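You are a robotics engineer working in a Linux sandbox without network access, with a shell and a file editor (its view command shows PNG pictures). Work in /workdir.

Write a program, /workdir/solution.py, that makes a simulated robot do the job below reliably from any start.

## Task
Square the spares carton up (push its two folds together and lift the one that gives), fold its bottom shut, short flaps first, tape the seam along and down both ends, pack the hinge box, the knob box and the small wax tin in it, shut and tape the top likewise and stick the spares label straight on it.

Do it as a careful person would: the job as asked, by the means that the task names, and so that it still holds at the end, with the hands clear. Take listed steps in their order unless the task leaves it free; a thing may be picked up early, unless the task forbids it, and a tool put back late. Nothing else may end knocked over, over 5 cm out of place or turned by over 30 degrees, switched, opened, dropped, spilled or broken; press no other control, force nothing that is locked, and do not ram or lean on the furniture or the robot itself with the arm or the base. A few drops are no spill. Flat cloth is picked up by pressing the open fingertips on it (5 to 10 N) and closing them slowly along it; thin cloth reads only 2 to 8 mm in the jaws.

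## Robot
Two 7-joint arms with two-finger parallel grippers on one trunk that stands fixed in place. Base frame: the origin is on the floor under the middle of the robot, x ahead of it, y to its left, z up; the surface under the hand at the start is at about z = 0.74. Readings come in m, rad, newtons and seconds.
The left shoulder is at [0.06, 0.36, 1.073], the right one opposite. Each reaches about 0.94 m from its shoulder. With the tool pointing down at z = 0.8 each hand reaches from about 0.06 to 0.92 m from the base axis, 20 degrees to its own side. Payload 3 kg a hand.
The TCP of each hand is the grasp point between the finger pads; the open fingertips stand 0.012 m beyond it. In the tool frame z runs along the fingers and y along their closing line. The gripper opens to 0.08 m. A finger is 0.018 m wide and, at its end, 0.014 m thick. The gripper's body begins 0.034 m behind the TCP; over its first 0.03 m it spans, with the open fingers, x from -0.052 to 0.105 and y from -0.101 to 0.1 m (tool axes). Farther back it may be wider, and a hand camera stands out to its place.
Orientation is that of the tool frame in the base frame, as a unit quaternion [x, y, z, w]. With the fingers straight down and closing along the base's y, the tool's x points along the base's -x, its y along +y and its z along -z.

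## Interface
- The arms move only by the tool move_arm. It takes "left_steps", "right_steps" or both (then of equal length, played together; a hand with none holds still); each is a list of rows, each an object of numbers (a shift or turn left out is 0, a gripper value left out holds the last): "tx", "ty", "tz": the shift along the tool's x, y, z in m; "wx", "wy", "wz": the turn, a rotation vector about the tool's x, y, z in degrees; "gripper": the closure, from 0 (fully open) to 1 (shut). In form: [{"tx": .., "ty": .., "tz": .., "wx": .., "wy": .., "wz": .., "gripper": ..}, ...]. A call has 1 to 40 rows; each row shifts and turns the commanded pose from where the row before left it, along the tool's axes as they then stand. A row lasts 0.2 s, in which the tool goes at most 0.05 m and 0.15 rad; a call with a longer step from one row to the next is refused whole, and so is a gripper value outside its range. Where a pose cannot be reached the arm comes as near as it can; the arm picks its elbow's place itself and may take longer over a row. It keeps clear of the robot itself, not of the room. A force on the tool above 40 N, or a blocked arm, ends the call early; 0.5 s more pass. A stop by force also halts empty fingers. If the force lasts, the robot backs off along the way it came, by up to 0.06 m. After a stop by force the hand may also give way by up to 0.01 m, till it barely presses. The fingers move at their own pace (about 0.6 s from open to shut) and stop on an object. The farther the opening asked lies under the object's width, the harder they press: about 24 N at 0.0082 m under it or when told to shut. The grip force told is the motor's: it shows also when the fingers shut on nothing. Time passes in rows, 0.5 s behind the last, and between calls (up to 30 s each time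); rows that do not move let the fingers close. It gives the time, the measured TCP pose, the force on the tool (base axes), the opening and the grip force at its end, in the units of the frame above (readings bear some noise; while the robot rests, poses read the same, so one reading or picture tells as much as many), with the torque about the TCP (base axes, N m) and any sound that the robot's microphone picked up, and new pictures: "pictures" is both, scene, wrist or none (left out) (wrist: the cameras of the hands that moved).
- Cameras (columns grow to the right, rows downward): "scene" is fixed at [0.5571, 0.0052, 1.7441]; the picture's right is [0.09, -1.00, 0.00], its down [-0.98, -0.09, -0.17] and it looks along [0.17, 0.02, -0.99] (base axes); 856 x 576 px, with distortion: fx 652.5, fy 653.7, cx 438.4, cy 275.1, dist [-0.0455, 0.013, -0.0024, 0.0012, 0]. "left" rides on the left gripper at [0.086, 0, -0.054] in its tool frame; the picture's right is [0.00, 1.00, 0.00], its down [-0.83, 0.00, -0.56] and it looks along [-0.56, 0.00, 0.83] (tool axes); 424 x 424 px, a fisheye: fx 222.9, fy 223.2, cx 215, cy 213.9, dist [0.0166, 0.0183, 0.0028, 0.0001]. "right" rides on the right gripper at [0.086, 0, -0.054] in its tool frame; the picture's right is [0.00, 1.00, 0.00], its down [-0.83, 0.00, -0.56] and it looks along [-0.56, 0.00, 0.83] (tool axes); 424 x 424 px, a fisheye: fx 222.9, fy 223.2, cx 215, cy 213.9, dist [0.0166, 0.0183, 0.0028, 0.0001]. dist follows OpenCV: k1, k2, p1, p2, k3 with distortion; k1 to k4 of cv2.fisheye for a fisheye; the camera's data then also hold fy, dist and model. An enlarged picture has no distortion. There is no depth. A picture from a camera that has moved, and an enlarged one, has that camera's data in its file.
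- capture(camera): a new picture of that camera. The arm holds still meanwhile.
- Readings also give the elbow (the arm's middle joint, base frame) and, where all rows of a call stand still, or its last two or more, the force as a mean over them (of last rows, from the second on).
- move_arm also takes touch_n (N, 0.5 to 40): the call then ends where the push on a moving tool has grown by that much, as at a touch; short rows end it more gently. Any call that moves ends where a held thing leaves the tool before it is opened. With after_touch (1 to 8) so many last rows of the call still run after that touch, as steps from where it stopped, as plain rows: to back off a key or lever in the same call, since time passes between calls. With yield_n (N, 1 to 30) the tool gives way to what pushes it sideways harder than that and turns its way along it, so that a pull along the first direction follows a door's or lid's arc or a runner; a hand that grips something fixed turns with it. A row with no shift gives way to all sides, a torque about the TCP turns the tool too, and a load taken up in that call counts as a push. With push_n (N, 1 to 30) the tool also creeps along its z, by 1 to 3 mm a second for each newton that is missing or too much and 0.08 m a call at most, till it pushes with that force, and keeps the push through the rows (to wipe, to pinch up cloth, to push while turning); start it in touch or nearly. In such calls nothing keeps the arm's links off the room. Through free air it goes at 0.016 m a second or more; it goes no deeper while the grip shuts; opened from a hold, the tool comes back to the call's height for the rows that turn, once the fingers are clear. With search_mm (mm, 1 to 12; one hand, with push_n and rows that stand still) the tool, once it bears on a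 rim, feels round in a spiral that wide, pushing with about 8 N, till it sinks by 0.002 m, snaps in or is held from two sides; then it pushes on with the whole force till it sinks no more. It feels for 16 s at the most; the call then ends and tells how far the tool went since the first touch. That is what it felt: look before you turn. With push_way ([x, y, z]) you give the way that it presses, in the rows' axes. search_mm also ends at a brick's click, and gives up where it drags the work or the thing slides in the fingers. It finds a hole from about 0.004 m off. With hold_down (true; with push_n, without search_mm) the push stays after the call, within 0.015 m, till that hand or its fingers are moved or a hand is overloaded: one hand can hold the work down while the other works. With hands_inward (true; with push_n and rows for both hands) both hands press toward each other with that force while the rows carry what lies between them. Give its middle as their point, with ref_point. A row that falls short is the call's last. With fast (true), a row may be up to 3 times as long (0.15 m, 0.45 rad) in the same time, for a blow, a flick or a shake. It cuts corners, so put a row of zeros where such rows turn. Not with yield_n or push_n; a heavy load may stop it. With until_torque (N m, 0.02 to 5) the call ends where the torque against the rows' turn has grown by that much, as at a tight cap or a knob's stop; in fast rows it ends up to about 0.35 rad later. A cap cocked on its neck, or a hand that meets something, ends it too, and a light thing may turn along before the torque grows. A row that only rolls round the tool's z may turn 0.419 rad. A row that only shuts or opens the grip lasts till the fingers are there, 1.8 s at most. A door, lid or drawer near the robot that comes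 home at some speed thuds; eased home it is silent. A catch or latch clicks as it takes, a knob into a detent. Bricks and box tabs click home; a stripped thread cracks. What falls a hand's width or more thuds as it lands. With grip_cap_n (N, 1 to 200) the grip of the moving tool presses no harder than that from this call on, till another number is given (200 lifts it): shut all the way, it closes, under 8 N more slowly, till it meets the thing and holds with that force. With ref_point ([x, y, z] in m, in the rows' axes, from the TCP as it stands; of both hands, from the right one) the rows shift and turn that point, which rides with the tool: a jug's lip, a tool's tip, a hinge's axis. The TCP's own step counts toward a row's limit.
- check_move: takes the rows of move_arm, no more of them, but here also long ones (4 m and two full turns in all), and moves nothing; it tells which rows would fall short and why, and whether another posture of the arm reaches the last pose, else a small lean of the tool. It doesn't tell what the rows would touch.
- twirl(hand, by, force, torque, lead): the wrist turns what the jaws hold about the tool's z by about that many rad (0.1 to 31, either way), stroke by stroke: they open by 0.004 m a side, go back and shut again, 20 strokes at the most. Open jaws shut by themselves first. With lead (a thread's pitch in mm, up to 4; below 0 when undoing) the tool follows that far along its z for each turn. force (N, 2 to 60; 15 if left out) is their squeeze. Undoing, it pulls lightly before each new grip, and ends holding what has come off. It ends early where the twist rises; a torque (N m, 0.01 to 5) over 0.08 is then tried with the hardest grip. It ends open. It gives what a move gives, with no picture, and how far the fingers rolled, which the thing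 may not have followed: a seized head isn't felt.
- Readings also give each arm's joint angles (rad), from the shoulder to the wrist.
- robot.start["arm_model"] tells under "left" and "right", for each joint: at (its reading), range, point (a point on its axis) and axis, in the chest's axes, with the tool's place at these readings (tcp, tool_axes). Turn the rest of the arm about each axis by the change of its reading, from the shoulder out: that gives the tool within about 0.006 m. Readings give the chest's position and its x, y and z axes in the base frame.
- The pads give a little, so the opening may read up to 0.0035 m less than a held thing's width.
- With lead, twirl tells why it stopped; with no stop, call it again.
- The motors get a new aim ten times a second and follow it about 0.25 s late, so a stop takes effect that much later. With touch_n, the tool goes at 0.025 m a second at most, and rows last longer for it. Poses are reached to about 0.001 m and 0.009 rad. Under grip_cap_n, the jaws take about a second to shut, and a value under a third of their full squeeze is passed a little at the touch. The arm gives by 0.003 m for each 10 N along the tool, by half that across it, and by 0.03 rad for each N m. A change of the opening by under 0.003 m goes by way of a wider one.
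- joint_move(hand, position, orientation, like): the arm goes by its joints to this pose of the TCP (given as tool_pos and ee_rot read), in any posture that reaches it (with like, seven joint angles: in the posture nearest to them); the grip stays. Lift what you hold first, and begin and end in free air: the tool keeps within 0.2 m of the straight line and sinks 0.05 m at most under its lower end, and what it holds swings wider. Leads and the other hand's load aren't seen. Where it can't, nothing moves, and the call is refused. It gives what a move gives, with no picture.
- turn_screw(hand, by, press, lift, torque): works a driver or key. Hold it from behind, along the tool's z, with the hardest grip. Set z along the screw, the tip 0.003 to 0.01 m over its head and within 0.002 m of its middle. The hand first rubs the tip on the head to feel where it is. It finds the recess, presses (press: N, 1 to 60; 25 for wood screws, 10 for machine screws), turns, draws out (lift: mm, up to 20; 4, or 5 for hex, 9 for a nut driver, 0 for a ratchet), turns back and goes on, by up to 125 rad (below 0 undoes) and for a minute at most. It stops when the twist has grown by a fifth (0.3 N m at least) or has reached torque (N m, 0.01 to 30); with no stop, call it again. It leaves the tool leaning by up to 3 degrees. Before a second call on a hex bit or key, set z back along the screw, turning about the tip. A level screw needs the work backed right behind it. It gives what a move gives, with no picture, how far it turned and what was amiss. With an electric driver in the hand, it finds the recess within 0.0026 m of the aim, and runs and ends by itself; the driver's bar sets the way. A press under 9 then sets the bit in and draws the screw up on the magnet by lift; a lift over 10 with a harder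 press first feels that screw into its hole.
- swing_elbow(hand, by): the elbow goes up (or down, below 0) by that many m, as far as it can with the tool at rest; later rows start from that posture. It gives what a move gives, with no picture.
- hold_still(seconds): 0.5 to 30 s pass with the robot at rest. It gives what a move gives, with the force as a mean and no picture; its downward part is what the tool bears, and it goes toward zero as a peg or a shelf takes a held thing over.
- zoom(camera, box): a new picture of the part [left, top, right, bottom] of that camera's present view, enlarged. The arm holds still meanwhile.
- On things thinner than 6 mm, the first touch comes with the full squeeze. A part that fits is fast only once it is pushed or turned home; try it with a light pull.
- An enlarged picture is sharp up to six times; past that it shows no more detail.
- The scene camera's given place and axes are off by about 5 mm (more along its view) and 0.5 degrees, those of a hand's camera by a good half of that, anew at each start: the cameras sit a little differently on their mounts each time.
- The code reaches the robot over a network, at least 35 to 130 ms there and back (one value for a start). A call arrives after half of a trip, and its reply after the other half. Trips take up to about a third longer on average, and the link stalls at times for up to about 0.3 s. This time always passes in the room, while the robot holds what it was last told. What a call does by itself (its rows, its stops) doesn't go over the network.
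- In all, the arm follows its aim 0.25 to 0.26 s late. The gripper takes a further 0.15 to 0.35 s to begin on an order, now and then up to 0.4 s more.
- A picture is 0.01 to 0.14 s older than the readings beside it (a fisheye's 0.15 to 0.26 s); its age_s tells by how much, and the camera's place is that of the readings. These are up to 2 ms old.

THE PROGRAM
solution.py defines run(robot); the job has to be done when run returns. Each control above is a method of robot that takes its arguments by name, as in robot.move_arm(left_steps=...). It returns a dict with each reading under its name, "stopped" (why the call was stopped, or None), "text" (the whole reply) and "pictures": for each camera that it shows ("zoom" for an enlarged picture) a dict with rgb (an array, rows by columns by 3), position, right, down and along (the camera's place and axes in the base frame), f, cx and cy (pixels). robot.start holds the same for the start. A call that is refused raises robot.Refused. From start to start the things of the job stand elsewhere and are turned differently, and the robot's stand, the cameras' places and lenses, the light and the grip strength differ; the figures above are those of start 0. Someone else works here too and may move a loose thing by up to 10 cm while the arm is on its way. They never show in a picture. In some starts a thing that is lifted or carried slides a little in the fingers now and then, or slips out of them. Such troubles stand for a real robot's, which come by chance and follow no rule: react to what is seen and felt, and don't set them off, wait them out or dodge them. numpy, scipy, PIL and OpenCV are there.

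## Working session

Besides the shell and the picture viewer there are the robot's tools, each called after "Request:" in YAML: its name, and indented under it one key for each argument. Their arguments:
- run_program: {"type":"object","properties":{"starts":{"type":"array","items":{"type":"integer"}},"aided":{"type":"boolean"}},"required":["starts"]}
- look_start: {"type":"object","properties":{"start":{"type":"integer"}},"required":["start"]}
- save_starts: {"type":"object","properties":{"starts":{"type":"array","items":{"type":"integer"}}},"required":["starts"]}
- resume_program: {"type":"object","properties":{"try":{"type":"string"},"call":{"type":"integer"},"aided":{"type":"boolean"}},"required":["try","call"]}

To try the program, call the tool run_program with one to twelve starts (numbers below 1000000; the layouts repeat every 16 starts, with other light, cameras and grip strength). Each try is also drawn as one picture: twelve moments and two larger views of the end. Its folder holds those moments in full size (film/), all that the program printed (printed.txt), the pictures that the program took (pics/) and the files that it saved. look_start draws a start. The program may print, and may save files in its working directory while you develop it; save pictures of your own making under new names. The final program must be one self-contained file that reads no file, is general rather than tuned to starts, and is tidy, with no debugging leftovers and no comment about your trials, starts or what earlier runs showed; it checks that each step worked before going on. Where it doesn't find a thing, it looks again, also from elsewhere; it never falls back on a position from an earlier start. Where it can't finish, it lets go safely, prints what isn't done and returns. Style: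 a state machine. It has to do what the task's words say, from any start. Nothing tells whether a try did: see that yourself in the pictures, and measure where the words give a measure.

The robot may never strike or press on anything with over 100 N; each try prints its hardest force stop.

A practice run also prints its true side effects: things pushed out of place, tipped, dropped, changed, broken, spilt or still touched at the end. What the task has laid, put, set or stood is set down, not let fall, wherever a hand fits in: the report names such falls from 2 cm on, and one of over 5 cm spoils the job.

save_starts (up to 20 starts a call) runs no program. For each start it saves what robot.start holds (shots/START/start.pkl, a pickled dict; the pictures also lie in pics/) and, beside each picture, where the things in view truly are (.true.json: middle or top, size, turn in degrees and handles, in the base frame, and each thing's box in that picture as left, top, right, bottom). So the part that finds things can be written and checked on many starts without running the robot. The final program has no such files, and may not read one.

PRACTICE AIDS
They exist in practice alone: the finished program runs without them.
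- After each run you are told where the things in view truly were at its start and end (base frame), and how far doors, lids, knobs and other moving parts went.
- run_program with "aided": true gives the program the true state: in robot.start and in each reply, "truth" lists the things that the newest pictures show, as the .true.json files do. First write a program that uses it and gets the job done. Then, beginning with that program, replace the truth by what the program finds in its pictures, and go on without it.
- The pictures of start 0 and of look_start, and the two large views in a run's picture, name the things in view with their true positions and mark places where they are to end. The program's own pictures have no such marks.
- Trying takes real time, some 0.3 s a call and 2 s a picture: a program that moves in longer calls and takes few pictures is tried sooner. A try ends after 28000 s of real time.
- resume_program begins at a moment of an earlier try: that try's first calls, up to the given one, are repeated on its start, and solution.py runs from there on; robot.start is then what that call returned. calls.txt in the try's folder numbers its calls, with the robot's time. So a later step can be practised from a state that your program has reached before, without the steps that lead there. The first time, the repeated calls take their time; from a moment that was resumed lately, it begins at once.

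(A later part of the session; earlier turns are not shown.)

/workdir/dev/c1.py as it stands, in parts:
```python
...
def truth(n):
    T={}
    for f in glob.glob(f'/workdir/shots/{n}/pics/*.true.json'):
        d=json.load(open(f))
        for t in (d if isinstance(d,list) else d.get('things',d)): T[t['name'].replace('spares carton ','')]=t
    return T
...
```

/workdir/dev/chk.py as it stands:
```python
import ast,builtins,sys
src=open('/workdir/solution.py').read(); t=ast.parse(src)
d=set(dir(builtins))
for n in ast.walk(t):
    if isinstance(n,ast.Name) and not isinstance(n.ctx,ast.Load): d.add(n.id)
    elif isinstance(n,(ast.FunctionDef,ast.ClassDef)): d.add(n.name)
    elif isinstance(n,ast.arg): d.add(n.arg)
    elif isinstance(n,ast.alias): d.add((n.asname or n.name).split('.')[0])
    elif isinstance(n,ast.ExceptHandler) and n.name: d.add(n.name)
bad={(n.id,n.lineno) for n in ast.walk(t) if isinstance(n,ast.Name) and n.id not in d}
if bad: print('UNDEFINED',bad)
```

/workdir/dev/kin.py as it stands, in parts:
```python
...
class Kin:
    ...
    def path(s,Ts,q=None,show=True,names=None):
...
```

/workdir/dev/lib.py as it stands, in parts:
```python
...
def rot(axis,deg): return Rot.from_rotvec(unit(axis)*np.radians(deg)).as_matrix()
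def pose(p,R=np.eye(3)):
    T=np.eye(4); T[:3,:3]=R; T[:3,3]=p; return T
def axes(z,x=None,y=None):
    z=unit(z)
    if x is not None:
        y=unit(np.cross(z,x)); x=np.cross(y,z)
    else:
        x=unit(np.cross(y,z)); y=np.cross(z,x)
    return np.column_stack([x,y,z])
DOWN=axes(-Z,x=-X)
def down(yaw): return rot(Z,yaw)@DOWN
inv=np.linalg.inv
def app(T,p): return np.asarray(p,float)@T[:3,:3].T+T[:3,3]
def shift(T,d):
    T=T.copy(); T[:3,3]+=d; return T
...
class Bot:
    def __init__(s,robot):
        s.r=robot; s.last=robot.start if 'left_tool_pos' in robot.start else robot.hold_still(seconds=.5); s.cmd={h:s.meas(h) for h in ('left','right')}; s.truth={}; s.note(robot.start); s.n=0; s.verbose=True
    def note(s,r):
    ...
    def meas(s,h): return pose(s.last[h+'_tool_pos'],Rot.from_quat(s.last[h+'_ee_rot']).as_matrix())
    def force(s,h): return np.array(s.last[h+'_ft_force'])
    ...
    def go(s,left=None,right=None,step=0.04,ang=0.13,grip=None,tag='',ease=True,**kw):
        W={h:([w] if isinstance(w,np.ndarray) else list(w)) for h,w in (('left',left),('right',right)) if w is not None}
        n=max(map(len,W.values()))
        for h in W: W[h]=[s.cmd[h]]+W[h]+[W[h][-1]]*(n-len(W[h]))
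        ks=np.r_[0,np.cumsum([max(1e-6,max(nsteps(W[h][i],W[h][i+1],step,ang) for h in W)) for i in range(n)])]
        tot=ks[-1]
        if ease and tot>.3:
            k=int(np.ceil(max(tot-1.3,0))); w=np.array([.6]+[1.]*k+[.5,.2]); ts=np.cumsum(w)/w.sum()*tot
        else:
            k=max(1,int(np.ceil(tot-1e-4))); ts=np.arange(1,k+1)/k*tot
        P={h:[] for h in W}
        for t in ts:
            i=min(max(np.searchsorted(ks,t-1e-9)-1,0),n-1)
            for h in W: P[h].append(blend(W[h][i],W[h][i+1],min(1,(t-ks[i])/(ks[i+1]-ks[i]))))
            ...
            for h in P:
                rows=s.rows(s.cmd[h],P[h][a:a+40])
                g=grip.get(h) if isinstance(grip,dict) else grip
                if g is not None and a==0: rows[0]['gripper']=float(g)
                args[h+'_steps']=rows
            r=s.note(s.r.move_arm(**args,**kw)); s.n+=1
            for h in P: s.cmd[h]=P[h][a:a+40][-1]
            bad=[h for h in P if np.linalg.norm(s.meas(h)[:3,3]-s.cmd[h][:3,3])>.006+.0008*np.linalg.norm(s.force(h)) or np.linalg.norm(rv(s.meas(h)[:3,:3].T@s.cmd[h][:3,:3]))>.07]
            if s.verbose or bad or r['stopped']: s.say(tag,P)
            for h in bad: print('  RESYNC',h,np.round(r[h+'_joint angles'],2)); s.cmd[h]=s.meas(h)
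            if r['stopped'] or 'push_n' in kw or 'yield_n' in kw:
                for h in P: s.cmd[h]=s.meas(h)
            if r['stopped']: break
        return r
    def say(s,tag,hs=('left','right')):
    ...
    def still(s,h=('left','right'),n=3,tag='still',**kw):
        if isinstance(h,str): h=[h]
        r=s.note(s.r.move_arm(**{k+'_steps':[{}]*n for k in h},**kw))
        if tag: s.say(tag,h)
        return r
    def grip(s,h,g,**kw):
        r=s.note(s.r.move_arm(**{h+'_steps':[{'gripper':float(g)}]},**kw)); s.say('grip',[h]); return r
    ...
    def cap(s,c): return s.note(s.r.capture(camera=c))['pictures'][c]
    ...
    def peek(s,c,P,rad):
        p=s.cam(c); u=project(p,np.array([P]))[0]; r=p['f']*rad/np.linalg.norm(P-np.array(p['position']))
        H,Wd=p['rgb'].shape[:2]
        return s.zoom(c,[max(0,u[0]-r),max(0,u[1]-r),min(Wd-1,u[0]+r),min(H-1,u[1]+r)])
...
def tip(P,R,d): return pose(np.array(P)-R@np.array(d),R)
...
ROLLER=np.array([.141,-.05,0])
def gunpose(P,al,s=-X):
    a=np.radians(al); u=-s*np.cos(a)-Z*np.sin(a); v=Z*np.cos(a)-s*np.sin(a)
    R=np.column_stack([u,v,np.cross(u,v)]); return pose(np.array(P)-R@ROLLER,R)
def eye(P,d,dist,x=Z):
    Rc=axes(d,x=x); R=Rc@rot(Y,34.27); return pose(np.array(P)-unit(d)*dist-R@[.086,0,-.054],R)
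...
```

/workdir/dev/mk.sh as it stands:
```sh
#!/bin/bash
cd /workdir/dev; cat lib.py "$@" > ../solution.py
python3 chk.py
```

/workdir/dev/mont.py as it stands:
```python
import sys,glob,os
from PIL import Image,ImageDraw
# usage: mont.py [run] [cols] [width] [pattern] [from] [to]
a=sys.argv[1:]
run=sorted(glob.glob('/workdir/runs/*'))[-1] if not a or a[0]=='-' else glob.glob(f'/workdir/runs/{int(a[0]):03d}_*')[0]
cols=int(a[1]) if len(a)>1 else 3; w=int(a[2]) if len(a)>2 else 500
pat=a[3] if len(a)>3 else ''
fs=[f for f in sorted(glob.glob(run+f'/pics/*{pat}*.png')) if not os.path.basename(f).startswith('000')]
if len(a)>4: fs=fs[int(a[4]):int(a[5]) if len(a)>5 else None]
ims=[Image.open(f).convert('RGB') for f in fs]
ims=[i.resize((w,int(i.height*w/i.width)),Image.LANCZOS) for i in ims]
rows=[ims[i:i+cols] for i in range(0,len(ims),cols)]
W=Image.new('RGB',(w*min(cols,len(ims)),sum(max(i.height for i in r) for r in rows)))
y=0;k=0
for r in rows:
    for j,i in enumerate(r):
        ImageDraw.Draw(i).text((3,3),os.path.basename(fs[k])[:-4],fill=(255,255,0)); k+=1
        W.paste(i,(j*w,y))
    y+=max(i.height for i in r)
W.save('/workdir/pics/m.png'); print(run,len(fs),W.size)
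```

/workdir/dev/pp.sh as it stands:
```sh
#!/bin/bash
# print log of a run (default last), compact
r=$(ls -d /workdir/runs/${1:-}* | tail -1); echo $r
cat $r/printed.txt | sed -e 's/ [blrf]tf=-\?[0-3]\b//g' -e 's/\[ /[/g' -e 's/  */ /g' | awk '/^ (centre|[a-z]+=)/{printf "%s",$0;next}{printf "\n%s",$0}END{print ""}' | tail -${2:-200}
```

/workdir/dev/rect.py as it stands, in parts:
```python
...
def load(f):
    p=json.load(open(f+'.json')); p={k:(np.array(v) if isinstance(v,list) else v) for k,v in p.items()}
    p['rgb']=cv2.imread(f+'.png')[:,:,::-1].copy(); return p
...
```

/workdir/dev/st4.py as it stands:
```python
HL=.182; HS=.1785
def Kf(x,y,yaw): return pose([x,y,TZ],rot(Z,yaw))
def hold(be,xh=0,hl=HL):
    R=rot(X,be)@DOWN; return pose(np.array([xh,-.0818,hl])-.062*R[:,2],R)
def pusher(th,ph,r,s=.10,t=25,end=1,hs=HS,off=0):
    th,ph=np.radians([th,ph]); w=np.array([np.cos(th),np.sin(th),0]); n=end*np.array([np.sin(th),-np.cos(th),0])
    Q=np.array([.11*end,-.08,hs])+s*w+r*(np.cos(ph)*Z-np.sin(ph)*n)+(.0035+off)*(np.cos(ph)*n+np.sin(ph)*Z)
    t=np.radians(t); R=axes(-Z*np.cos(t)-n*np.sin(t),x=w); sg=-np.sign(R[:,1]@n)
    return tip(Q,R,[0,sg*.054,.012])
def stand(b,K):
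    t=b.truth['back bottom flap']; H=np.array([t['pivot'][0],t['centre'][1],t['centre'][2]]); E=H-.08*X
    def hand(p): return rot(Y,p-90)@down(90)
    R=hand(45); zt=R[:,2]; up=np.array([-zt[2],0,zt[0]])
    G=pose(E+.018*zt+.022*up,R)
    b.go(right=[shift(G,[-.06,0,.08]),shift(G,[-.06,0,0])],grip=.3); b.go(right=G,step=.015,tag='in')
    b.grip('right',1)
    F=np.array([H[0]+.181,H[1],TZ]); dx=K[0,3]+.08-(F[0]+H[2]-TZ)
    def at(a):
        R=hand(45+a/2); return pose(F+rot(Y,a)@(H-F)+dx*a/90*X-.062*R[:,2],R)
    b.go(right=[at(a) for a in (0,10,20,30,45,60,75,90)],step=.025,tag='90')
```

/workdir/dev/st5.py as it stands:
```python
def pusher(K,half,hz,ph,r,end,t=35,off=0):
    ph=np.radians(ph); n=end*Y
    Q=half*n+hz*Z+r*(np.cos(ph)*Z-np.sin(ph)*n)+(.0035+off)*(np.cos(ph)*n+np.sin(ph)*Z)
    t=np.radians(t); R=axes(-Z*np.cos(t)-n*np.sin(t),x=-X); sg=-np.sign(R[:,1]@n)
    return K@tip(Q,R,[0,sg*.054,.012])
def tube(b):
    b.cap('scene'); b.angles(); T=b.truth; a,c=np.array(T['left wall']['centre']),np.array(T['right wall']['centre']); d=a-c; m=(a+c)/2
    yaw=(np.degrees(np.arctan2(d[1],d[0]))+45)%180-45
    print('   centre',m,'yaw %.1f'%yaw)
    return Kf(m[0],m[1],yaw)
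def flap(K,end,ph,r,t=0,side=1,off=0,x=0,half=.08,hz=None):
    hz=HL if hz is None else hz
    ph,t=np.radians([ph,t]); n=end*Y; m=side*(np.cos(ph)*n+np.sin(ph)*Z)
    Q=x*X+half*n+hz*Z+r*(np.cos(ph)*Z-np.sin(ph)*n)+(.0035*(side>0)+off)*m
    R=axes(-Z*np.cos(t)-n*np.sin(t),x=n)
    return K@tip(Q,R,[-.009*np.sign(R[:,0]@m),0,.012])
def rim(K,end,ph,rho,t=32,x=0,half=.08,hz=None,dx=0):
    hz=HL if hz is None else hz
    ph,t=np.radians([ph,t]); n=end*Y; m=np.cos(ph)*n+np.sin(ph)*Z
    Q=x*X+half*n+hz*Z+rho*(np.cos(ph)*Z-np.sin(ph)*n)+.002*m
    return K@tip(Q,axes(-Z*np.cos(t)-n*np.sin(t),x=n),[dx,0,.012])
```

View /workdir/runs/022_start3/film.png

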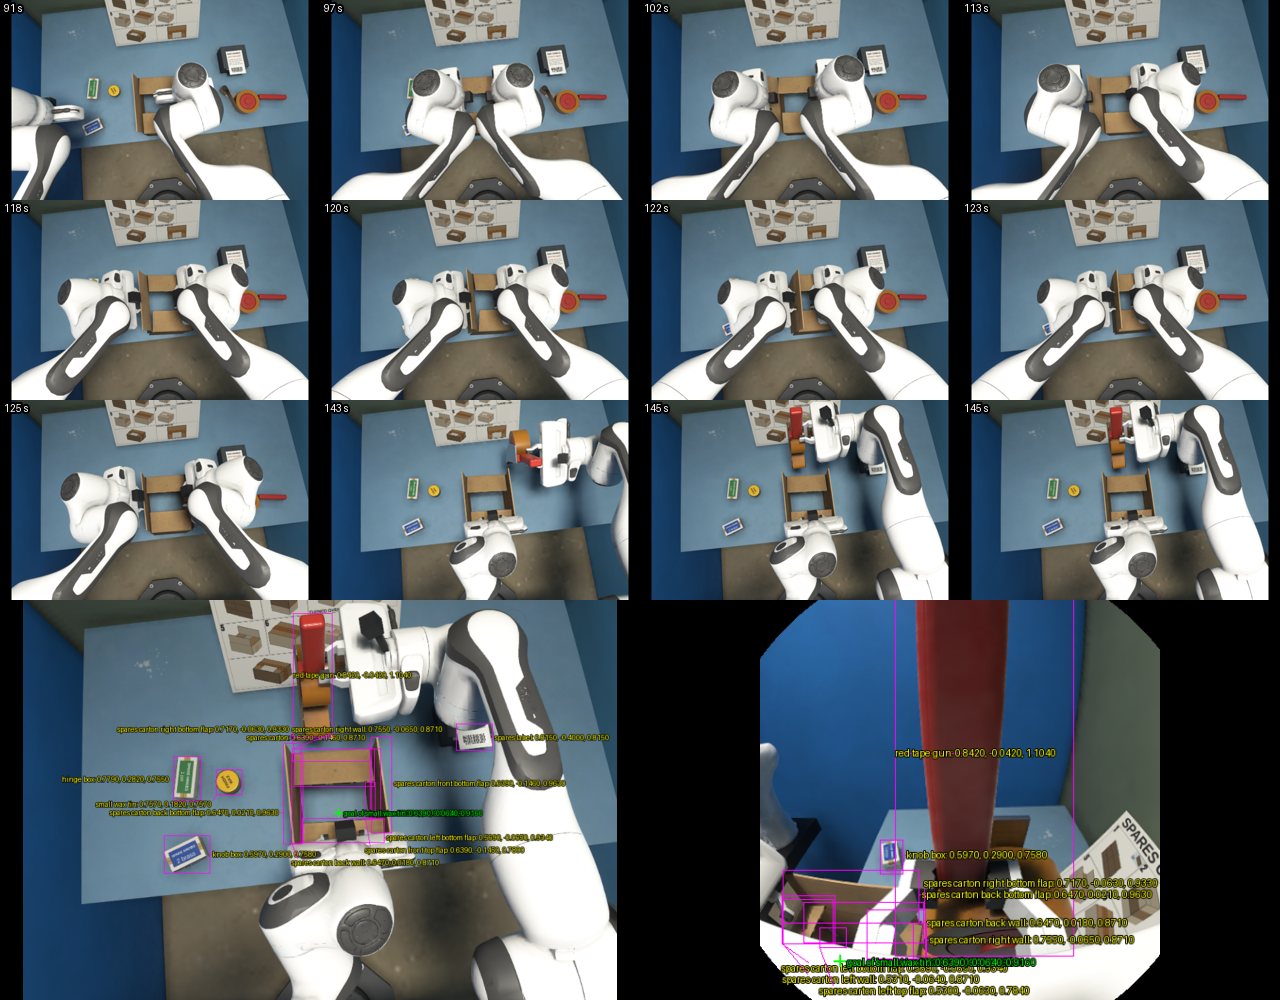

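```bash
cd /workdir/dev
cat > st6.py <<'EOF'
def long_flaps(b):
    K=tube(b); up=[0,0,.06]; b.verbose=False
    L=flap(K,1,0,.066,12,-1,.008); R=flap(K,-1,0,.045,8,-1,.012)
    b.go(left=[shift(L,up),L],right=[shift(R,up),R],grip=.5,tag='in')
    b.go(left=[flap(K,1,p,.066,12,-1) for p in (0,-15,-30,-45,-65)],right=[flap(K,-1,p,.045,8,-1) for p in (2,-5,-6,-6,-5)],step=.012,tag='60')
    b.go(left=flap(K,1,-65,.066,12,-1,.04),right=flap(K,-1,0,.045,8,-1,.008),step=.012,tag='off')
    b.go(right=K@pose([0,-.068,HL+.105],rot(X,10)@down(90))); b.go(right=rim(K,-1,0,.095),left=K@pose([0,.03,HL+.075],down(-90)),grip=dict(left=0)); K=tube(b)
    Hd=lambda z,y=0: K@pose([0,.02+y,HS+.0035+.012+z],down(-90))
    b.go(left=[Hd(.045),Hd(-.002)],step=.012,tag='hold'); K=tube(b)
    ph=b.truth['front bottom flap']['now']; b.verbose=True
    b.go(right=[rim(K,-1,ph,.09),rim(K,-1,ph,.079)],step=.006,tag='on')
    b.go(right=[rim(K,-1,p,.078) for p in (12,24,36)],step=.008,tag='36')
    b.go(left=[Hd(.02,.008),Hd(.06,.04),Hd(.1,.12)],step=.015); K=tube(b)
    ph=b.truth['back bottom flap']['now']
    L=flap(K,1,ph,.07,38,1,.015)
    b.go(left=[shift(L,[0,.02,.05]),L],right=[b.cmd['right'],flap(K,-1,38,.072,34)],grip=.5,tag='P')
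    for ps in ((ph,-10,10),(25,40)):
        b.go(left=[flap(K,1,p,.07,38) for p in ps],step=.01); b.say(str(ps)); tube(b)
    for ps in (((55,.066,0),(70,.06,-.001)),((80,.055,-.002),(90,.052,-.003))):
        b.go(left=[flap(K,1,p,r,40,1,o) for p,r,o in ps],right=[flap(K,-1,p,r,40,1,o) for p,r,o in ps],step=.01); tube(b)
    W=[[flap(K,e,70,.06,40),flap(K,e,45,.065,40,1,.01),flap(K,e,20,.1,30,1,.02)] for e in (1,-1)]
    b.go(left=W[0],right=W[1],step=.02)
HG=pose([-.036,-.017,0],axes(-Z,x=-X))
def get_gun(b):
    K=tube(b); b.verbose=False
    Hs=lambda z: K@tip([-.075,0,HL+.0035+z],rot(Y,-30)@DOWN,[.009,0,.012])
    G0=pose([.635,-.466,.769],rot(Z,82)); T=G0@HG
    b.go(left=[Hs(.1),Hs(.05)],right=[shift(T,[0,.1,.25]),shift(T,[0,0,.06])],grip=dict(left=.3,right=.4)); b.verbose=True
    b.go(left=Hs(-.004),right=T,step=.012,tag='hold'); K=tube(b); b.grip('right',1); b.verbose=False
    b.go(right=shift(T,[0,0,.05]),step=.008); b.go(right=[shift(T,[0,0,.2]),pose([.65,-.4,1.03],down(0)),K@gunpose([.145,-.2,HL+.06],45)@HG,K@gunpose([.145,0,HL+.04],92)@HG],step=.03,ang=.1); b.say('gun'); b.verbose=True
def tape(b):
    K=tube(b); top=HL+.0035
    G=lambda x,z,a: K@gunpose([x,0,top+z],a)@HG
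    def pk(x): b.peek('scene',app(K,[x,0,top]),.13)
    b.go(right=G(.14,-.05,92),step=.015); b.still('right',3)
    b.go(right=G(.118,-.05,92),step=.003,touch_n=2,tag='touch'); xw=app(inv(K)@b.cmd['right']@inv(HG),ROLLER)[0]; print('xw',xw); xw=min(xw,.126)-.003
    b.go(right=G(xw,-.05,92),step=.003); b.still(n=4); pk(.1)
    b.go(right=G(xw,-.02,92),step=.006); b.say('up'); pk(.1)
    b.go(right=G(xw,0,92),step=.006); b.say('up')
    b.go(right=[G(.1135+.009*np.cos(a),.009*np.sin(a),92) for a in np.radians([30,60,90])]+[G(.1,.009,90)],step=.004); b.say('edge'); pk(.1)
    b.go(right=G(.06,.009,88),step=.008); b.say('top'); pk(.1); tube(b)
    Ls=lambda z: K@tip([.0,.058,top+z],rot(X,-30)@down(-90),[.009,0,.012])
    b.go(left=[shift(b.cmd['left'],[-.01,0,.05]),shift(Ls(.05),[-.04,.03,0]),Ls(.03)]); b.go(left=Ls(-.004),step=.008); tube(b); b.cap('left')
    b.go(right=G(0,.009,70),step=.01); b.say('mid'); pk(.05)
    b.go(right=G(-.1,.009,45),step=.01); b.say('end'); pk(0)
    b.go(right=[G(-.1135-.009*np.sin(a),.009*np.cos(a),45) for a in np.radians([0,30,60,90])],step=.004); b.say('edge')
    b.go(right=G(-.1225,-.055,42),step=.006); b.say('down'); pk(-.1); tube(b)
    for a in (55,68,80):
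        b.go(right=G(-.1225-.0003*(a-50),-.055,a),step=.008); b.say(f'cut{a}'); print(b.last['text'][-200:])
    b.go(right=G(-.16,-.055,80),step=.004); b.say('away'); pk(-.1); tube(b)
EOF
cat > e12.py <<'EOF'
def run(robot):
    b=Bot(robot); long_flaps(b); get_gun(b); tape(b)
EOF
./mk.sh st4.py st5.py st6.py e12.py
```

```text
(no output)
```

Request:
resume_program:
  try: "018_start3"
  call: 59
  aided: true

```text
start 3: the program ran to its end; ended at 193 s after 65 calls; force stops 0; side effects: sp carton back bottom is still touched; sp gun is still touched; picture: runs/023_start3/film.png
truly, at the start (base frame, m): hinge box middle [0.779, 0.282, 0.755], turned 172.0 degrees; spares carton inside top [0.655, 0.0, 0.823], turned -90.0 degrees; knob box middle [0.597, 0.29, 0.758], turned -70.0 degrees; small wax tin middle [0.757, 0.182, 0.757], turned 26.0 degrees; spares label middle [0.815, -0.4, 0.815], turned -90.0 degrees; spares carton back bottom flap middle [0.609, -0.16, 0.751], turned to 0.0 degrees (shut 90.0, open 0.0); spares carton left bottom flap middle [0.613, 0.03, 0.748], turned to 0.0 degrees (shut 90.0, open 0.0); red tape gun middle [0.635, -0.466, 0.769], turned 82.0 degrees; spares carton back wall middle [0.7, -0.16, 0.751], turned to 178.0 degrees (shut 90.0, open 0.0); spares carton front bottom flap middle [0.609, 0.0, 0.742], turned to 0.0 degrees (shut 90.0, open 0.0); spares carton left wall middle [0.7, 0.03, 0.748], turned to 2.0 degrees (shut 90.0, open 0.0); spares carton back top flap middle [0.791, -0.16, 0.751], turned to 0.0 degrees (shut 90.0, open 0.0); label feeder middle [0.841, -0.4, 0.777], turned -90.0 degrees
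truly, at the end (base frame, m): spares carton middle [0.662, -0.115, 0.871], turned -1.0 degrees; hinge box middle [0.779, 0.282, 0.755], turned 172.0 degrees; spares carton inside top [0.663, -0.033, 0.916], turned -1.0 degrees; knob box middle [0.597, 0.29, 0.758], turned -70.0 degrees; spares label middle [0.815, -0.4, 0.815], turned -90.0 degrees; spares carton back bottom flap middle [0.667, 0.008, 0.923], turned to 89.1 degrees (shut 90.0, open 0.0); red tape gun middle [0.505, -0.026, 1.021], turned -1.0 degrees; spares carton back wall middle [0.667, 0.049, 0.871], turned to 91.2 degrees (shut 90.0, open 0.0); spares carton left bottom flap middle [0.593, -0.033, 0.918], turned to 89.7 degrees (shut 90.0, open 0.0); spares carton front bottom flap middle [0.662, -0.074, 0.923], turned to 89.3 degrees (shut 90.0, open 0.0); spares carton right bottom flap middle [0.736, -0.033, 0.918], turned to 89.7 degrees (shut 90.0, open 0.0); spares carton left wall middle [0.553, -0.031, 0.871], turned to 88.8 degrees (shut 90.0, open 0.0); spares carton right wall middle [0.776, -0.034, 0.871], turned to 88.8 degrees (shut 90.0, open 0.0); spares carton back top flap middle [0.667, 0.048, 0.78], turned to 1.2 degrees (shut 90.0, open 0.0); spares carton left top flap middle [0.552, -0.031, 0.784], turned to -1.3 degrees (shut 90.0, open 0.0)
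truly, parts that move: spares carton back bottom flap turns from 90 (shut) to 0 (open) degrees: 0 at the start, -63.3 to 89.6 on the way, 89.1 at the end; spares carton left bottom flap turns from 90 (shut) to 0 (open) degrees: 0 at the start, 0 to 90.1 on the way, 89.7 at the end; spares carton back wall turns from 90 (shut) to 0 (open) degrees: 178 at the start, 90.5 to 178 on the way, 91.2 at the end; spares carton front bottom flap turns from 90 (shut) to 0 (open) degrees: 0 at the start, -8.4 to 90.3 on the way, 89.3 at the end; spares carton left wall turns from 90 (shut) to 0 (open) degrees: 2 at the start, 2 to 89.4 on the way, 88.8 at the end; spares carton back top flap turns from 90 (shut) to 0 (open) degrees: 0 at the start, -0.1 to 2.5 on the way, 1.2 at the end; spares carton right bottom flap turns from 90 (shut) to 0 (open) degrees: 68.4 at the start, 68.3 to 90 on the way, 89.7 at the end; spares carton right wall turns from 90 (shut) to 0 (open) degrees: 87.1 at the start, 86 to 89.4 on the way, 88.8 at the end
175] mid l:[0.645 0.023 0.939] e[2. 0. 3.] 0.5d F[0.2 0.3 0.6] w56.3 r:[ 0.608 -0.031 1.114] e[-2. 0. 2.] 0.6d F[0.7 0.6 1.4] w21.9 heard=rip, rip
[180] r:[ 0.438 -0.021 1.086] e[-0. -0. 3.] 0.6d F[-0.2 0.3 -1.4] w21.9 heard=rip, rip
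[180] end l:[0.645 0.023 0.939] e[2. 0. 3.] 0.5d F[-0.1 0.4 -0.9] w56.3 r:[ 0.438 -0.021 1.086] e[-0. -0. 3.] 0.6d F[-0.2 0.3 -1.4] w21.9 heard=rip, rip
[182] r:[ 0.416 -0.019 1.076] e[ 0. -0. 2.] 0.5d F[-0.6 0.3 -3.7] w21.9
[182] edge l:[0.645 0.023 0.939] e[2. 0. 3.] 0.5d F[-0.9 0. 0.5] w56.3 r:[ 0.416 -0.019 1.076] e[ 0. -0. 2.] 0.5d F[-0.6 0.3 -3.7] w21.9
[185] r:[ 0.406 -0.019 1.016] e[-2. -0. 2.] 0.6d F[-0.3 0.9 -3.8] w21.9
[185] down l:[0.645 0.023 0.939] e[2. 0. 3.] 0.5d F[0.2 0.2 0.6] w56.3 r:[ 0.406 -0.019 1.016] e[-2. -0. 2.] 0.6d F[-0.3 0.9 -3.8] w21.9
    bbf=89 btf=2 bw=91 fbf=89 ftf=2 lbf=90 ltf=-1 lw=89 rbf=90 rtf=1 rw=89
   centre [ 0.6415 -0.032   0.871 ] yaw -2.6
[187] r:[ 0.441 -0.02 1.036] e[-1. 1. 1.] 0.4d F[ 0. -0.2 -3.6] w21.9
[187] cut55 l:[0.645 0.023 0.939] e[2. 0. 3.] 0.5d F[0.3 0.3 0.1] w56.3 r:[ 0.441 -0.02 1.036] e[-1. 1. 1.] 0.4d F[ 0. -0.2 -3.6] w21.9
: [0.1297, -0.3321, 1.392]
right joints allow a turn about the tool's z of: [2.094, -3.491]
chest position: [0.0001, 0.0, 1.0731]
chest axes: [[1.0, 0.0, -0.0001], [0.0, 1.0, 0.0], [0.0001, 0.0, 1.0]]
[189] r:[ 0.476 -0.022 1.049] e[0. 1. 2.] 0.4d F[-1.2 -0.5 -3.1] w21.9 heard=snap
[189] cut68 l:[0.645 0.023 0.939] e[2. 0. 3.] 0.5d F[ 0.5 0. -0.6] w56.3 r:[ 0.476 -0.022 1.049] e[0. 1. 2.] 0.4d F[-1.2 -0.5 -3.1] w21.9 heard=snap
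0.1416, -0.3277, 1.3866]
right joints allow a turn about the tool's z of: [1.745, -3.84]
chest position: [-0.0, 0.0, 1.0731]
chest axes: [[1.0, 0.0, 0.0], [0.0, 1.0, 0.0], [0.0, 0.0, 1.0]]
heard: snap
[191] r:[ 0.509 -0.024 1.053] e[-1. 1. 2.] 0.4d F[-1.9 0.2 -2.6] w21.9
[191] cut80 l:[0.645 0.023 0.939] e[2. 0. 3.] 0.5d F[0.2 0.2 0. ] w56.3 r:[ 0.509 -0.024 1.053] e[-1. 1. 2.] 0.4d F[-1.9 0.2 -2.6] w21.9
ght_elbow: [0.162, -0.3221, 1.3822]
right joints allow a turn about the tool's z of: [1.571, -4.014]
chest position: [-0.0, 0.0, 1.0731]
chest axes: [[1.0, 0.0, 0.0], [0.0, 1.0, 0.0], [0.0, 0.0, 1.0]]
[193] r:[ 0.482 -0.023 1.052] e[0. 0. 2.] 0.4d F[-0.4 1.1 -3.9] w21.9
[193] away l:[0.645 0.023 0.939] e[2. 0. 3.] 0.5d F[ 0.1 -0.1 0.1] w56.3 r:[ 0.482 -0.023 1.052] e[0. 0. 2.] 0.4d F[-0.4 1.1 -3.9] w21.9
    bbf=89 btf=1 bw=91 fbf=89 ftf=1 lbf=90 ltf=-1 lw=89 rbf=90 rtf=1 rw=89
   centre [ 0.6645 -0.0325  0.871 ] yaw -0.8
```

```bash
cd /workdir/dev; ./pp.sh | cut -c1-260 | head -42
```

```text
/workdir/runs/023_start3
 bbf=-9 bw=93 fbf=-1 lbf=67 lw=87 rbf=68 rw=87 centre [0.64 -0.032 0.871] yaw -0.5 bbf=-30 bw=94 fbf=-3 lbf=67 lw=86 rbf=68 rw=86 centre [0.643 -0.0275 0.871 ] yaw -0.3 bbf=-33 bw=92 fbf=-2 lbf=90 lw=88 rbf=90 rw=88 centre [0.642 -0.0305 0.871 ] yaw -0.8
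[108] on r:[0.641 -0.119 1.014] e[1. 2. 3.] 0.5d F[-2.3 0.7 10.6] w39.9
[110] 36 r:[0.642 -0.071 1. ] e[1. 1. 4.] 0.3d F[-0.5 -1.1 8.7] w40.0
[113] l:[0.644 0.109 1.032] e[-0. -0. -2.] 0.2d F[0.8 -0.6 0.5] w79.9 bbf=-30 bw=92 fbf=36 lbf=88 lw=88 rbf=82 rw=88 centre [0.642 -0.0295 0.871 ] yaw -0.8
[116] P l:[0.646 0.116 0.978] e[2. -0. 0.] 0.3d F[-0.1 0. -0.5] w39.9 r:[0.642 -0.08 0.988] e[1. 2. 2.] 0.3d F[0.6 0.8 5.5] w40.3
[118] l:[0.644 0.056 0.996] e[1. 0. 1.] 0.3d F[-0.1 3.2 0.2] w39.9
[118] (-29.9, -10, 10) l:[0.644 0.056 0.996] e[1. 0. 1.] 0.3d F[-0.1 3.2 0.2] w39.9 r:[0.642 -0.081 0.987] e[1. 1. 1.] 0.2d F[-0.6 -1.6 3.8] w40.3 bbf=1 bw=92 fbf=44 ftf=6 lbf=89 lw=88 rbf=84 rw=88 centre [0.642 -0.0395 0.872 ] yaw -0.8
[120] l:[0.643 0.022 0.983] e[1. -1. 1.] 0.2d F[0.4 2.8 2.9] w39.9
[120] (25, 40) l:[0.643 0.022 0.983] e[1. -1. 1.] 0.2d F[0.4 2.8 2.9] w39.9 r:[0.643 -0.082 0.986] e[2. 0. 1.] 0.3d F[3.5 -2.3 3.7] w40.3 bbf=32 bw=91 fbf=44 ftf=6 lbf=87 lw=89 rbf=86 rw=89 centre [0.641 -0.0405 0.871 ] yaw -1.3
[122] l:[0.644 -0.005 0.963] e[1. -1. 3.] 0.3d F[1.6 -1. 5.9] w39.9 r:[0.643 -0.053 0.961] e[1. 2. 1.] 0.2d F[1.8 0.1 3.5] w40.3 bbf=64 bw=91 fbf=72 lbf=89 lw=89 rbf=88 rw=89 centre [0.6415 -0.04 0.871 ] yaw -0.5
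[123] l:[0.643 -0.003 0.94 ] e[1. -3. 3.] 0.3d F[-1.7 -3.4 5.9] w40.2 r:[0.642 -0.055 0.939] e[-0. 3. 1.] 0.3d F[-1.4 3.2 5.2] w40.0 bbf=88 bw=91 fbf=90 lbf=90 lw=89 rbf=90 rw=89 centre [0.6415 -0.0385 0.871 ] yaw -0.8
[126] l:[0.643 0.052 1.028] e[0. 0. -2.] 0.4d F[-0.5 0.2 -0.1] w40.0 r:[0.64 -0.109 1.028] e[-1. 2. -1.] 0.1d F[-0.2 -0.5 0. ] w40.0 bbf=43 bw=91 fbf=44 lbf=87 lw=89 rbf=87 rw=89 centre [0.6415 -0.04 0.871 ] yaw -0.5
[132] hold l:[0.57 -0.04 0.941] e[2. -1. 4.] 0.5d F[1.2 0.3 9.8] w55.4 r:[0.65 -0.503 0.767] e[3. 1. -2.] 0.2d F[-0.3 -0.6 0.6] w48.2 bbf=88 bw=91 fbf=87 lbf=90 lw=89 rbf=90 rw=89 centre [0.6395 -0.0325 0.871 ] yaw -3.3
[134] grip r:[0.65 -0.503 0.767] e[3. 1. -2.] 0.3d F[-0.6 -0.1 0.7] w21.9
[148] gun l:[0.57 -0.04 0.939] e[2. -1. 3.] 0.5d F[0.8 -0.7 8.1] w55.9 r:[0.824 -0.042 1.135] e[1. 1. -3.] 0.6d F[0.4 -0.1 -4. ] w21.9 bbf=90 bw=91 fbf=89 lbf=90 lw=89 rbf=90 rw=89 centre [0.6395 -0.033 0.871 ] yaw -3.6
[151] r:[0.818 -0.043 1.048] e[-0. 1. -4.] 0.5d F[0.3 0.4 -3.9] w21.9
[152] still r:[0.818 -0.043 1.048] e[-0. 1. -3.] 0.4d F[-0.3 0.7 -4.2] w21.9
[154] touch r:[0.803 -0.042 1.048] e[7. 0. -3.] 0.4d F[1.9 -1.1 -4.1] w21.9 STOP row 9 (right hand): the force on the tool changed by as much as heard=rip
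xw 0.12543499553904913
[155] r:[0.801 -0.042 1.052] e[1. 1. 0.] 0.8d F[2.2 0.2 -5. ] w21.9
[156] still l:[0.57 -0.04 0.942] e[2. -1. 6.] 0.5d F[-1.2 0.8 6.6] w55.9 r:[0.801 -0.042 1.052] e[1. 1. 0.] 0.7d F[3.7 -0.5 -4.2] w21.9
[159] r:[0.802 -0.041 1.082] e[1. 2. 0.] 0.6d F[2.8 -0.7 -4.3] w21.9
[159] up l:[0.57 -0.04 0.942] e[2. -1. 6.] 0.5d F[-2. 1.3 7. ] w55.9 r:[0.802 -0.041 1.082] e[1. 2. 0.] 0.6d F[2.8 -0.7 -4.3] w21.9
[160] r:[0.8 -0.042 1.102] e[-1. 2. 0.] 0.5d F[0.6 0.3 -2.6] w21.9
[160] up l:[0.57 -0.04 0.942] e[2. -1. 6.] 0.5d F[-2.4 -1.3 5.7] w55.9 r:[0.8 -0.042 1.102] e[-1. 2. 0.] 0.5d F[0.6 0.3 -2.6] w21.9
[163] r:[0.772 -0.04 1.113] e[0. 1. 1.] 0.9d F[0.3 0.2 -1.2] w21.9 heard=snap, rip
[163] edge l:[0.57 -0.04 0.94] e[2. -1. 4.] 0.3d F[0.2 -0.4 3.1] w55.8 r:[0.772 -0.04 1.113] e[0. 1. 1.] 0.9d F[0.3 0.2 -1.2] w21.9 heard=snap, rip
[165] r:[0.726 -0.037 1.114] e[-0. 2. 1.] 0.6d F[1.2 -0.3 1.5] w21.9 heard=rip
[165] top l:[0.57 -0.04 0.94] e[2. -1. 3.] 0.3d F[0.2 1.7 1.9] w56.2 r:[0.726 -0.037 1.114] e[-0. 2. 1.] 0.6d F[1.2 -0.3 1.5] w21.9 heard=rip bbf=89 bw=91 fbf=89 lbf=90 lw=89 rbf=90 rw=89 centre [0.6385 -0.0315 0.871 ] yaw -2.8
[170] l:[0.645 0.023 0.973] e[2. 0. 2.] 0.4d F[0.3 0.4 -0.8] w56.3
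[171] l:[0.645 0.023 0.939] e[2. 0. 3.] 0.5d F[-0.1 -0.1 -0.2] w56.3 bbf=89 bw=91 fbf=89 lbf=90 lw=89 rbf=90 rw=89 centre [0.6385 -0.0315 0.871 ] yaw -2.8
[175] r:[0.608 -0.031 1.114] e[-2. 0. 2.] 0.6d F[0.7 0.6 1.4] w21.9 heard=rip, rip
[175] mid l:[0.645 0.023 0.939] e[2. 0. 3.] 0.5d F[0.2 0.3 0.6] w56.3 r:[0.608 -0.031 1.114] e[-2. 0. 2.] 0.6d F[0.7 0.6 1.4] w21.9 heard=rip, rip
[180] r:[0.438 -0.021 1.086] e[-0. -0. 3.] 0.6d F[-0.2 0.3 -1.4] w21.9 heard=rip, rip
[180] end l:[0.645 0.023 0.939] e[2. 0. 3.] 0.5d F[-0.1 0.4 -0.9] w56.3 r:[0.438 -0.021 1.086] e[-0. -0. 3.] 0.6d F[-0.2 0.3 -1.4] w21.9 heard=rip, rip
[182] r:[0.416 -0.019 1.076] e[0. -0. 2.] 0.5d F[-0.6 0.3 -3.7] w21.9
[182] edge l:[0.645 0.023 0.939] e[2. 0. 3.] 0.5d F[-0.9 0. 0.5] w56.3 r:[0.416 -0.019 1.076] e[0. -0. 2.] 0.5d F[-0.6 0.3 -3.7] w21.9
[185] r:[0.406 -0.019 1.016] e[-2. -0. 2.] 0.6d F[-0.3 0.9 -3.8] w21.9
[185] down l:[0.645 0.023 0.939] e[2. 0. 3.] 0.5d F[0.2 0.2 0.6] w56.3 r:[0.406 -0.019 1.016] e[-2. -0. 2.] 0.6d F[-0.3 0.9 -3.8] w21.9 bbf=89 bw=91 fbf=89 lbf=90 lw=89 rbf=90 rw=89 centre [0.6415 -0.032 0.871 ] yaw -2.6
[187] r:[0.441 -0.02 1.036] e[-1. 1. 1.] 0.4d F[0. -0.2 -3.6] w21.9
[187] cut55 l:[0.645 0.023 0.939] e[2. 0. 3.] 0.5d F[0.3 0.3 0.1] w56.3 r:[0.441 -0.02 1.036] e[-1. 1. 1.] 0.4d F[0. -0.2 -3.6] w21.9
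```

```bash
cd /workdir; python3 dev/mont.py 23 4 450 zoom; tail -48 runs/023_start3/calls.txt | tr '\n' ';'
```

```text
/workdir/runs/023_start3 8 (1800, 604)
77 119.8 s capture;78 121.8 s move_arm;79 121.9 s capture;80 123.3 s move_arm;81 123.3 s capture;82 125.5 s move_arm;83 125.6 s capture;84 130.2 s move_arm;85 132.1 s move_arm;86 132.2 s capture;87 133.9 s move_arm;88 136.1 s move_arm;89 145.4 s move_arm;90 147.6 s move_arm;91 147.6 s capture;92 150.6 s move_arm;93 151.7 s move_arm;94 154.0 s move_arm;95 155.2 s move_arm;96 156.5 s move_arm;97 156.6 s capture;98 156.7 s zoom;99 158.6 s move_arm;100 158.7 s zoom;101 160.4 s move_arm;102 163.2 s move_arm;103 163.3 s zoom;104 165.4 s move_arm;105 165.5 s zoom;106 165.6 s capture;107 169.6 s move_arm;108 171.3 s move_arm;109 171.4 s capture;110 171.4 s capture;111 174.8 s move_arm;112 174.9 s zoom;113 179.5 s move_arm;114 179.5 s zoom;115 181.9 s move_arm;116 184.9 s move_arm;117 184.9 s zoom;118 185.0 s capture;119 187.0 s move_arm;120 188.9 s move_arm;121 190.7 s move_arm;122 193.1 s move_arm;123 193.1 s zoom;124 193.2 s capture;
```

View /workdir/pics/m.png

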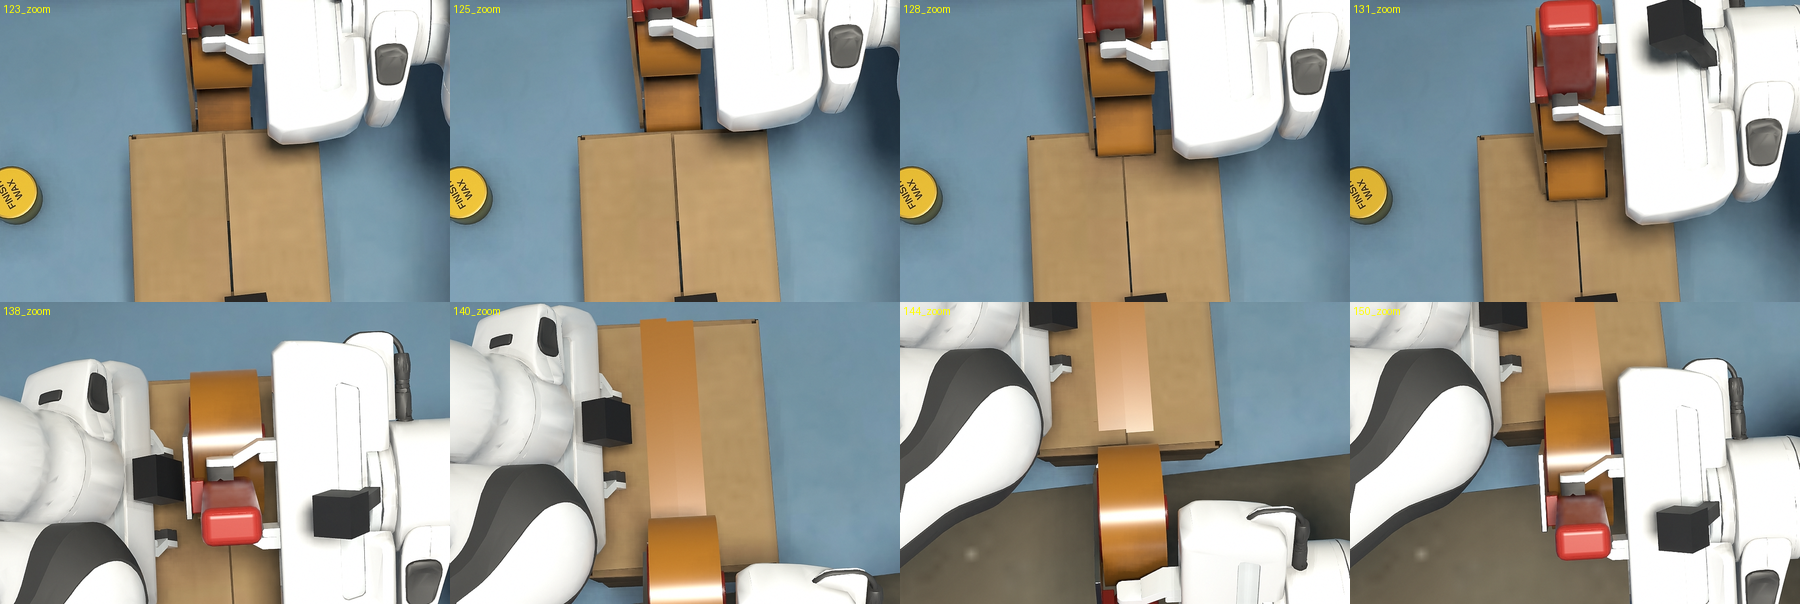

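```bash
cd /workdir/dev
python3 - <<'EOF'
s=open('lib.py').read()
s=s.replace("        n=max(map(len,W.values()))\n","        n=max(map(len,W.values()))\n        for h in W:\n            if np.linalg.norm(s.force(h)+s.load[h]*Z)<1.6: s.cmd[h]=s.meas(h)\n")
s=s.replace("s.n=0; s.verbose=True","s.n=0; s.verbose=True; s.load=dict(left=0,right=0)")
s=s.replace("""                for h in P: s.cmd[h]=s.meas(h)
            if r['stopped']: break""","""                for h in (s.cmd if r['stopped'] else P): s.cmd[h]=s.meas(h)
            if r['stopped']: break""")
s=s.replace("if s.verbose or bad or r['stopped']: s.say(tag,P)","if s.verbose or bad or r['stopped']: s.say(tag,s.cmd if s.verbose==2 else P)")
open('lib.py','w').write(s)
s=open('st6.py').read()
s=s[:s.index('def tape')].replace('-.017','-.014').replace("b.grip('right',1); b.verbose=False","b.grip('right',1); b.verbose=False; b.load['right']=4.1")
s=s.replace("b.say(str(ps)); tube(b)","").replace("step=.01); tube(b)","step=.01)")
s+='''
def tape(b,a0=92,first=True):
    K=tube(b); top=HL+.0035; b.verbose=2
    G=lambda x,z,a: K@gunpose([x,0,top+z],a)@HG
    def pk(x): b.peek('scene',app(K,[x,0,top]),.13)
    Ls=lambda z: K@tip([.0,.06,top+z],rot(X,-42)@down(-90),[.009,0,.012])
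    b.go(right=[G(.145,.04,a0),G(.138,-.055,a0)],step=.02)
    b.go(right=G(.120,-.055,a0),step=.004,tag='touch')
    b.go(right=G(.120,-.02,a0),step=.008,tag='up')
    b.go(right=G(.120,-.003,a0),step=.004,tag='up')
    for a in (30,60,90): b.go(right=G(.1115+.008*np.cos(np.radians(a)),-.001+.008*np.sin(np.radians(a)),a0),step=.003,tag=f'edge{a}')
    b.go(right=G(.1,.007,a0),step=.004,tag='top')
    b.go(right=G(.06,.007,85),step=.008,tag='top')
    if first:
        b.go(left=[shift(b.cmd['left'],[-.01,0,.05]),shift(Ls(.05),[-.04,.03,0]),Ls(.02)]); b.go(left=Ls(-.006),step=.008); K=tube(b)
    b.go(right=G(-.1,.007,42),step=.015,tag='end')
    for a in (0,45,90): b.go(right=G(-.1115-.008*np.sin(np.radians(a)),-.001+.008*np.cos(np.radians(a)),40),step=.003,tag=f'edge{a}')
    b.go(right=G(-.120,-.055,38),step=.006,tag='down'); pk(-.1)
    for a in (46,54,62,70):
        r=b.go(right=G(-.120-.00045*max(0,a-50),-.055,a),step=.008,tag=f'cut{a}')
        if 'snap' in str(r.get('heard')): break
    b.go(right=G(-.16,-.055,a),step=.008,tag='away'); b.go(right=[G(-.17,.06,60),G(.1,.06,80)]); tube(b)
def inspect(b):
    K=tube(b); c=app(K,[0,0,HL-.03]); b.verbose=False
    b.go(right=shift(b.cmd['right'],[-.08,-.25,0]),left=shift(b.cmd['left'],[0,.05,.1])); b.peek('scene',c,.16)
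    b.go(left=[pose([.72,.25,1.05],down(-30)),eye(c+[.11,0,0],[-.45,-1,-.55],.2)]); b.cap('left')
    b.go(left=[pose([.6,.25,1.1],down(0)),eye(c+[-.11,0,0],[.8,-.6,-.7],.2)]); b.cap('left')
'''
open('st6.py','w').write(s)
EOF
cat > e12.py <<'EOF'
def run(robot):
    b=Bot(robot); long_flaps(b); get_gun(b); tape(b); inspect(b)
EOF
./mk.sh st4.py st5.py st6.py e12.py; python3 - <<'EOF'
from kin import *
kl=Kin('left'); c=np.array([.64,-.03,.89])
kl.path([pose([.72,.25,1.05],down(-30)),eye(c+[.11,0,0],[-.45,-1,-.55],.2),pose([.6,.25,1.1],down(0)),eye(c+[-.11,0,0],[.8,-.6,-.7],.2)])
EOF
```

```text
0 [0.72 0.25 1.05] q [ 0.09  0.39  0.09  1.59 -0.04  1.16 -0.34] m1.34 j2 e0.000/0.000 elbow [0.25 0.34 1.33]
1 [0.8  0.07 0.9 ] q [-0.22  1.71  1.37  0.55  0.17  1.66  1.32] m0.02 j2 e0.061/0.068 elbow [0.38 0.35 1.01]
2 [0.6  0.25 1.1 ] q [-0.77 -0.02  0.97  2.    0.02  1.15  0.19] m1.03 j4 e0.000/0.037 elbow [0.14 0.34 1.39]
3 [0.44 0.04 0.92] q [-0.96  1.25  1.19  2.71  2.72  1.14 -1.08] m0.14 j5 e0.000/0.010 elbow [0.3  0.57 1.14]
```

```bash
cd /workdir/dev; python3 - <<'EOF'
s=open('st6.py').read()
s=s[:s.index("    b.go(left=[pose([.72,.25")]+'''    b.go(left=[pose([.7,.2,1.02],down(-120)),pose(app(K,[.155,.07,HL+.04]),rot(Y,-10)@down(-170))]); b.cap('left')
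    b.go(left=[pose([.65,.2,1.02],down(-90)),pose(app(K,[-.14,0,HL+.04]),down(0))]); b.cap('left')
'''
open('st6.py','w').write(s)
EOF
./mk.sh st4.py st5.py st6.py e12.py
```

```text
(no output)
```

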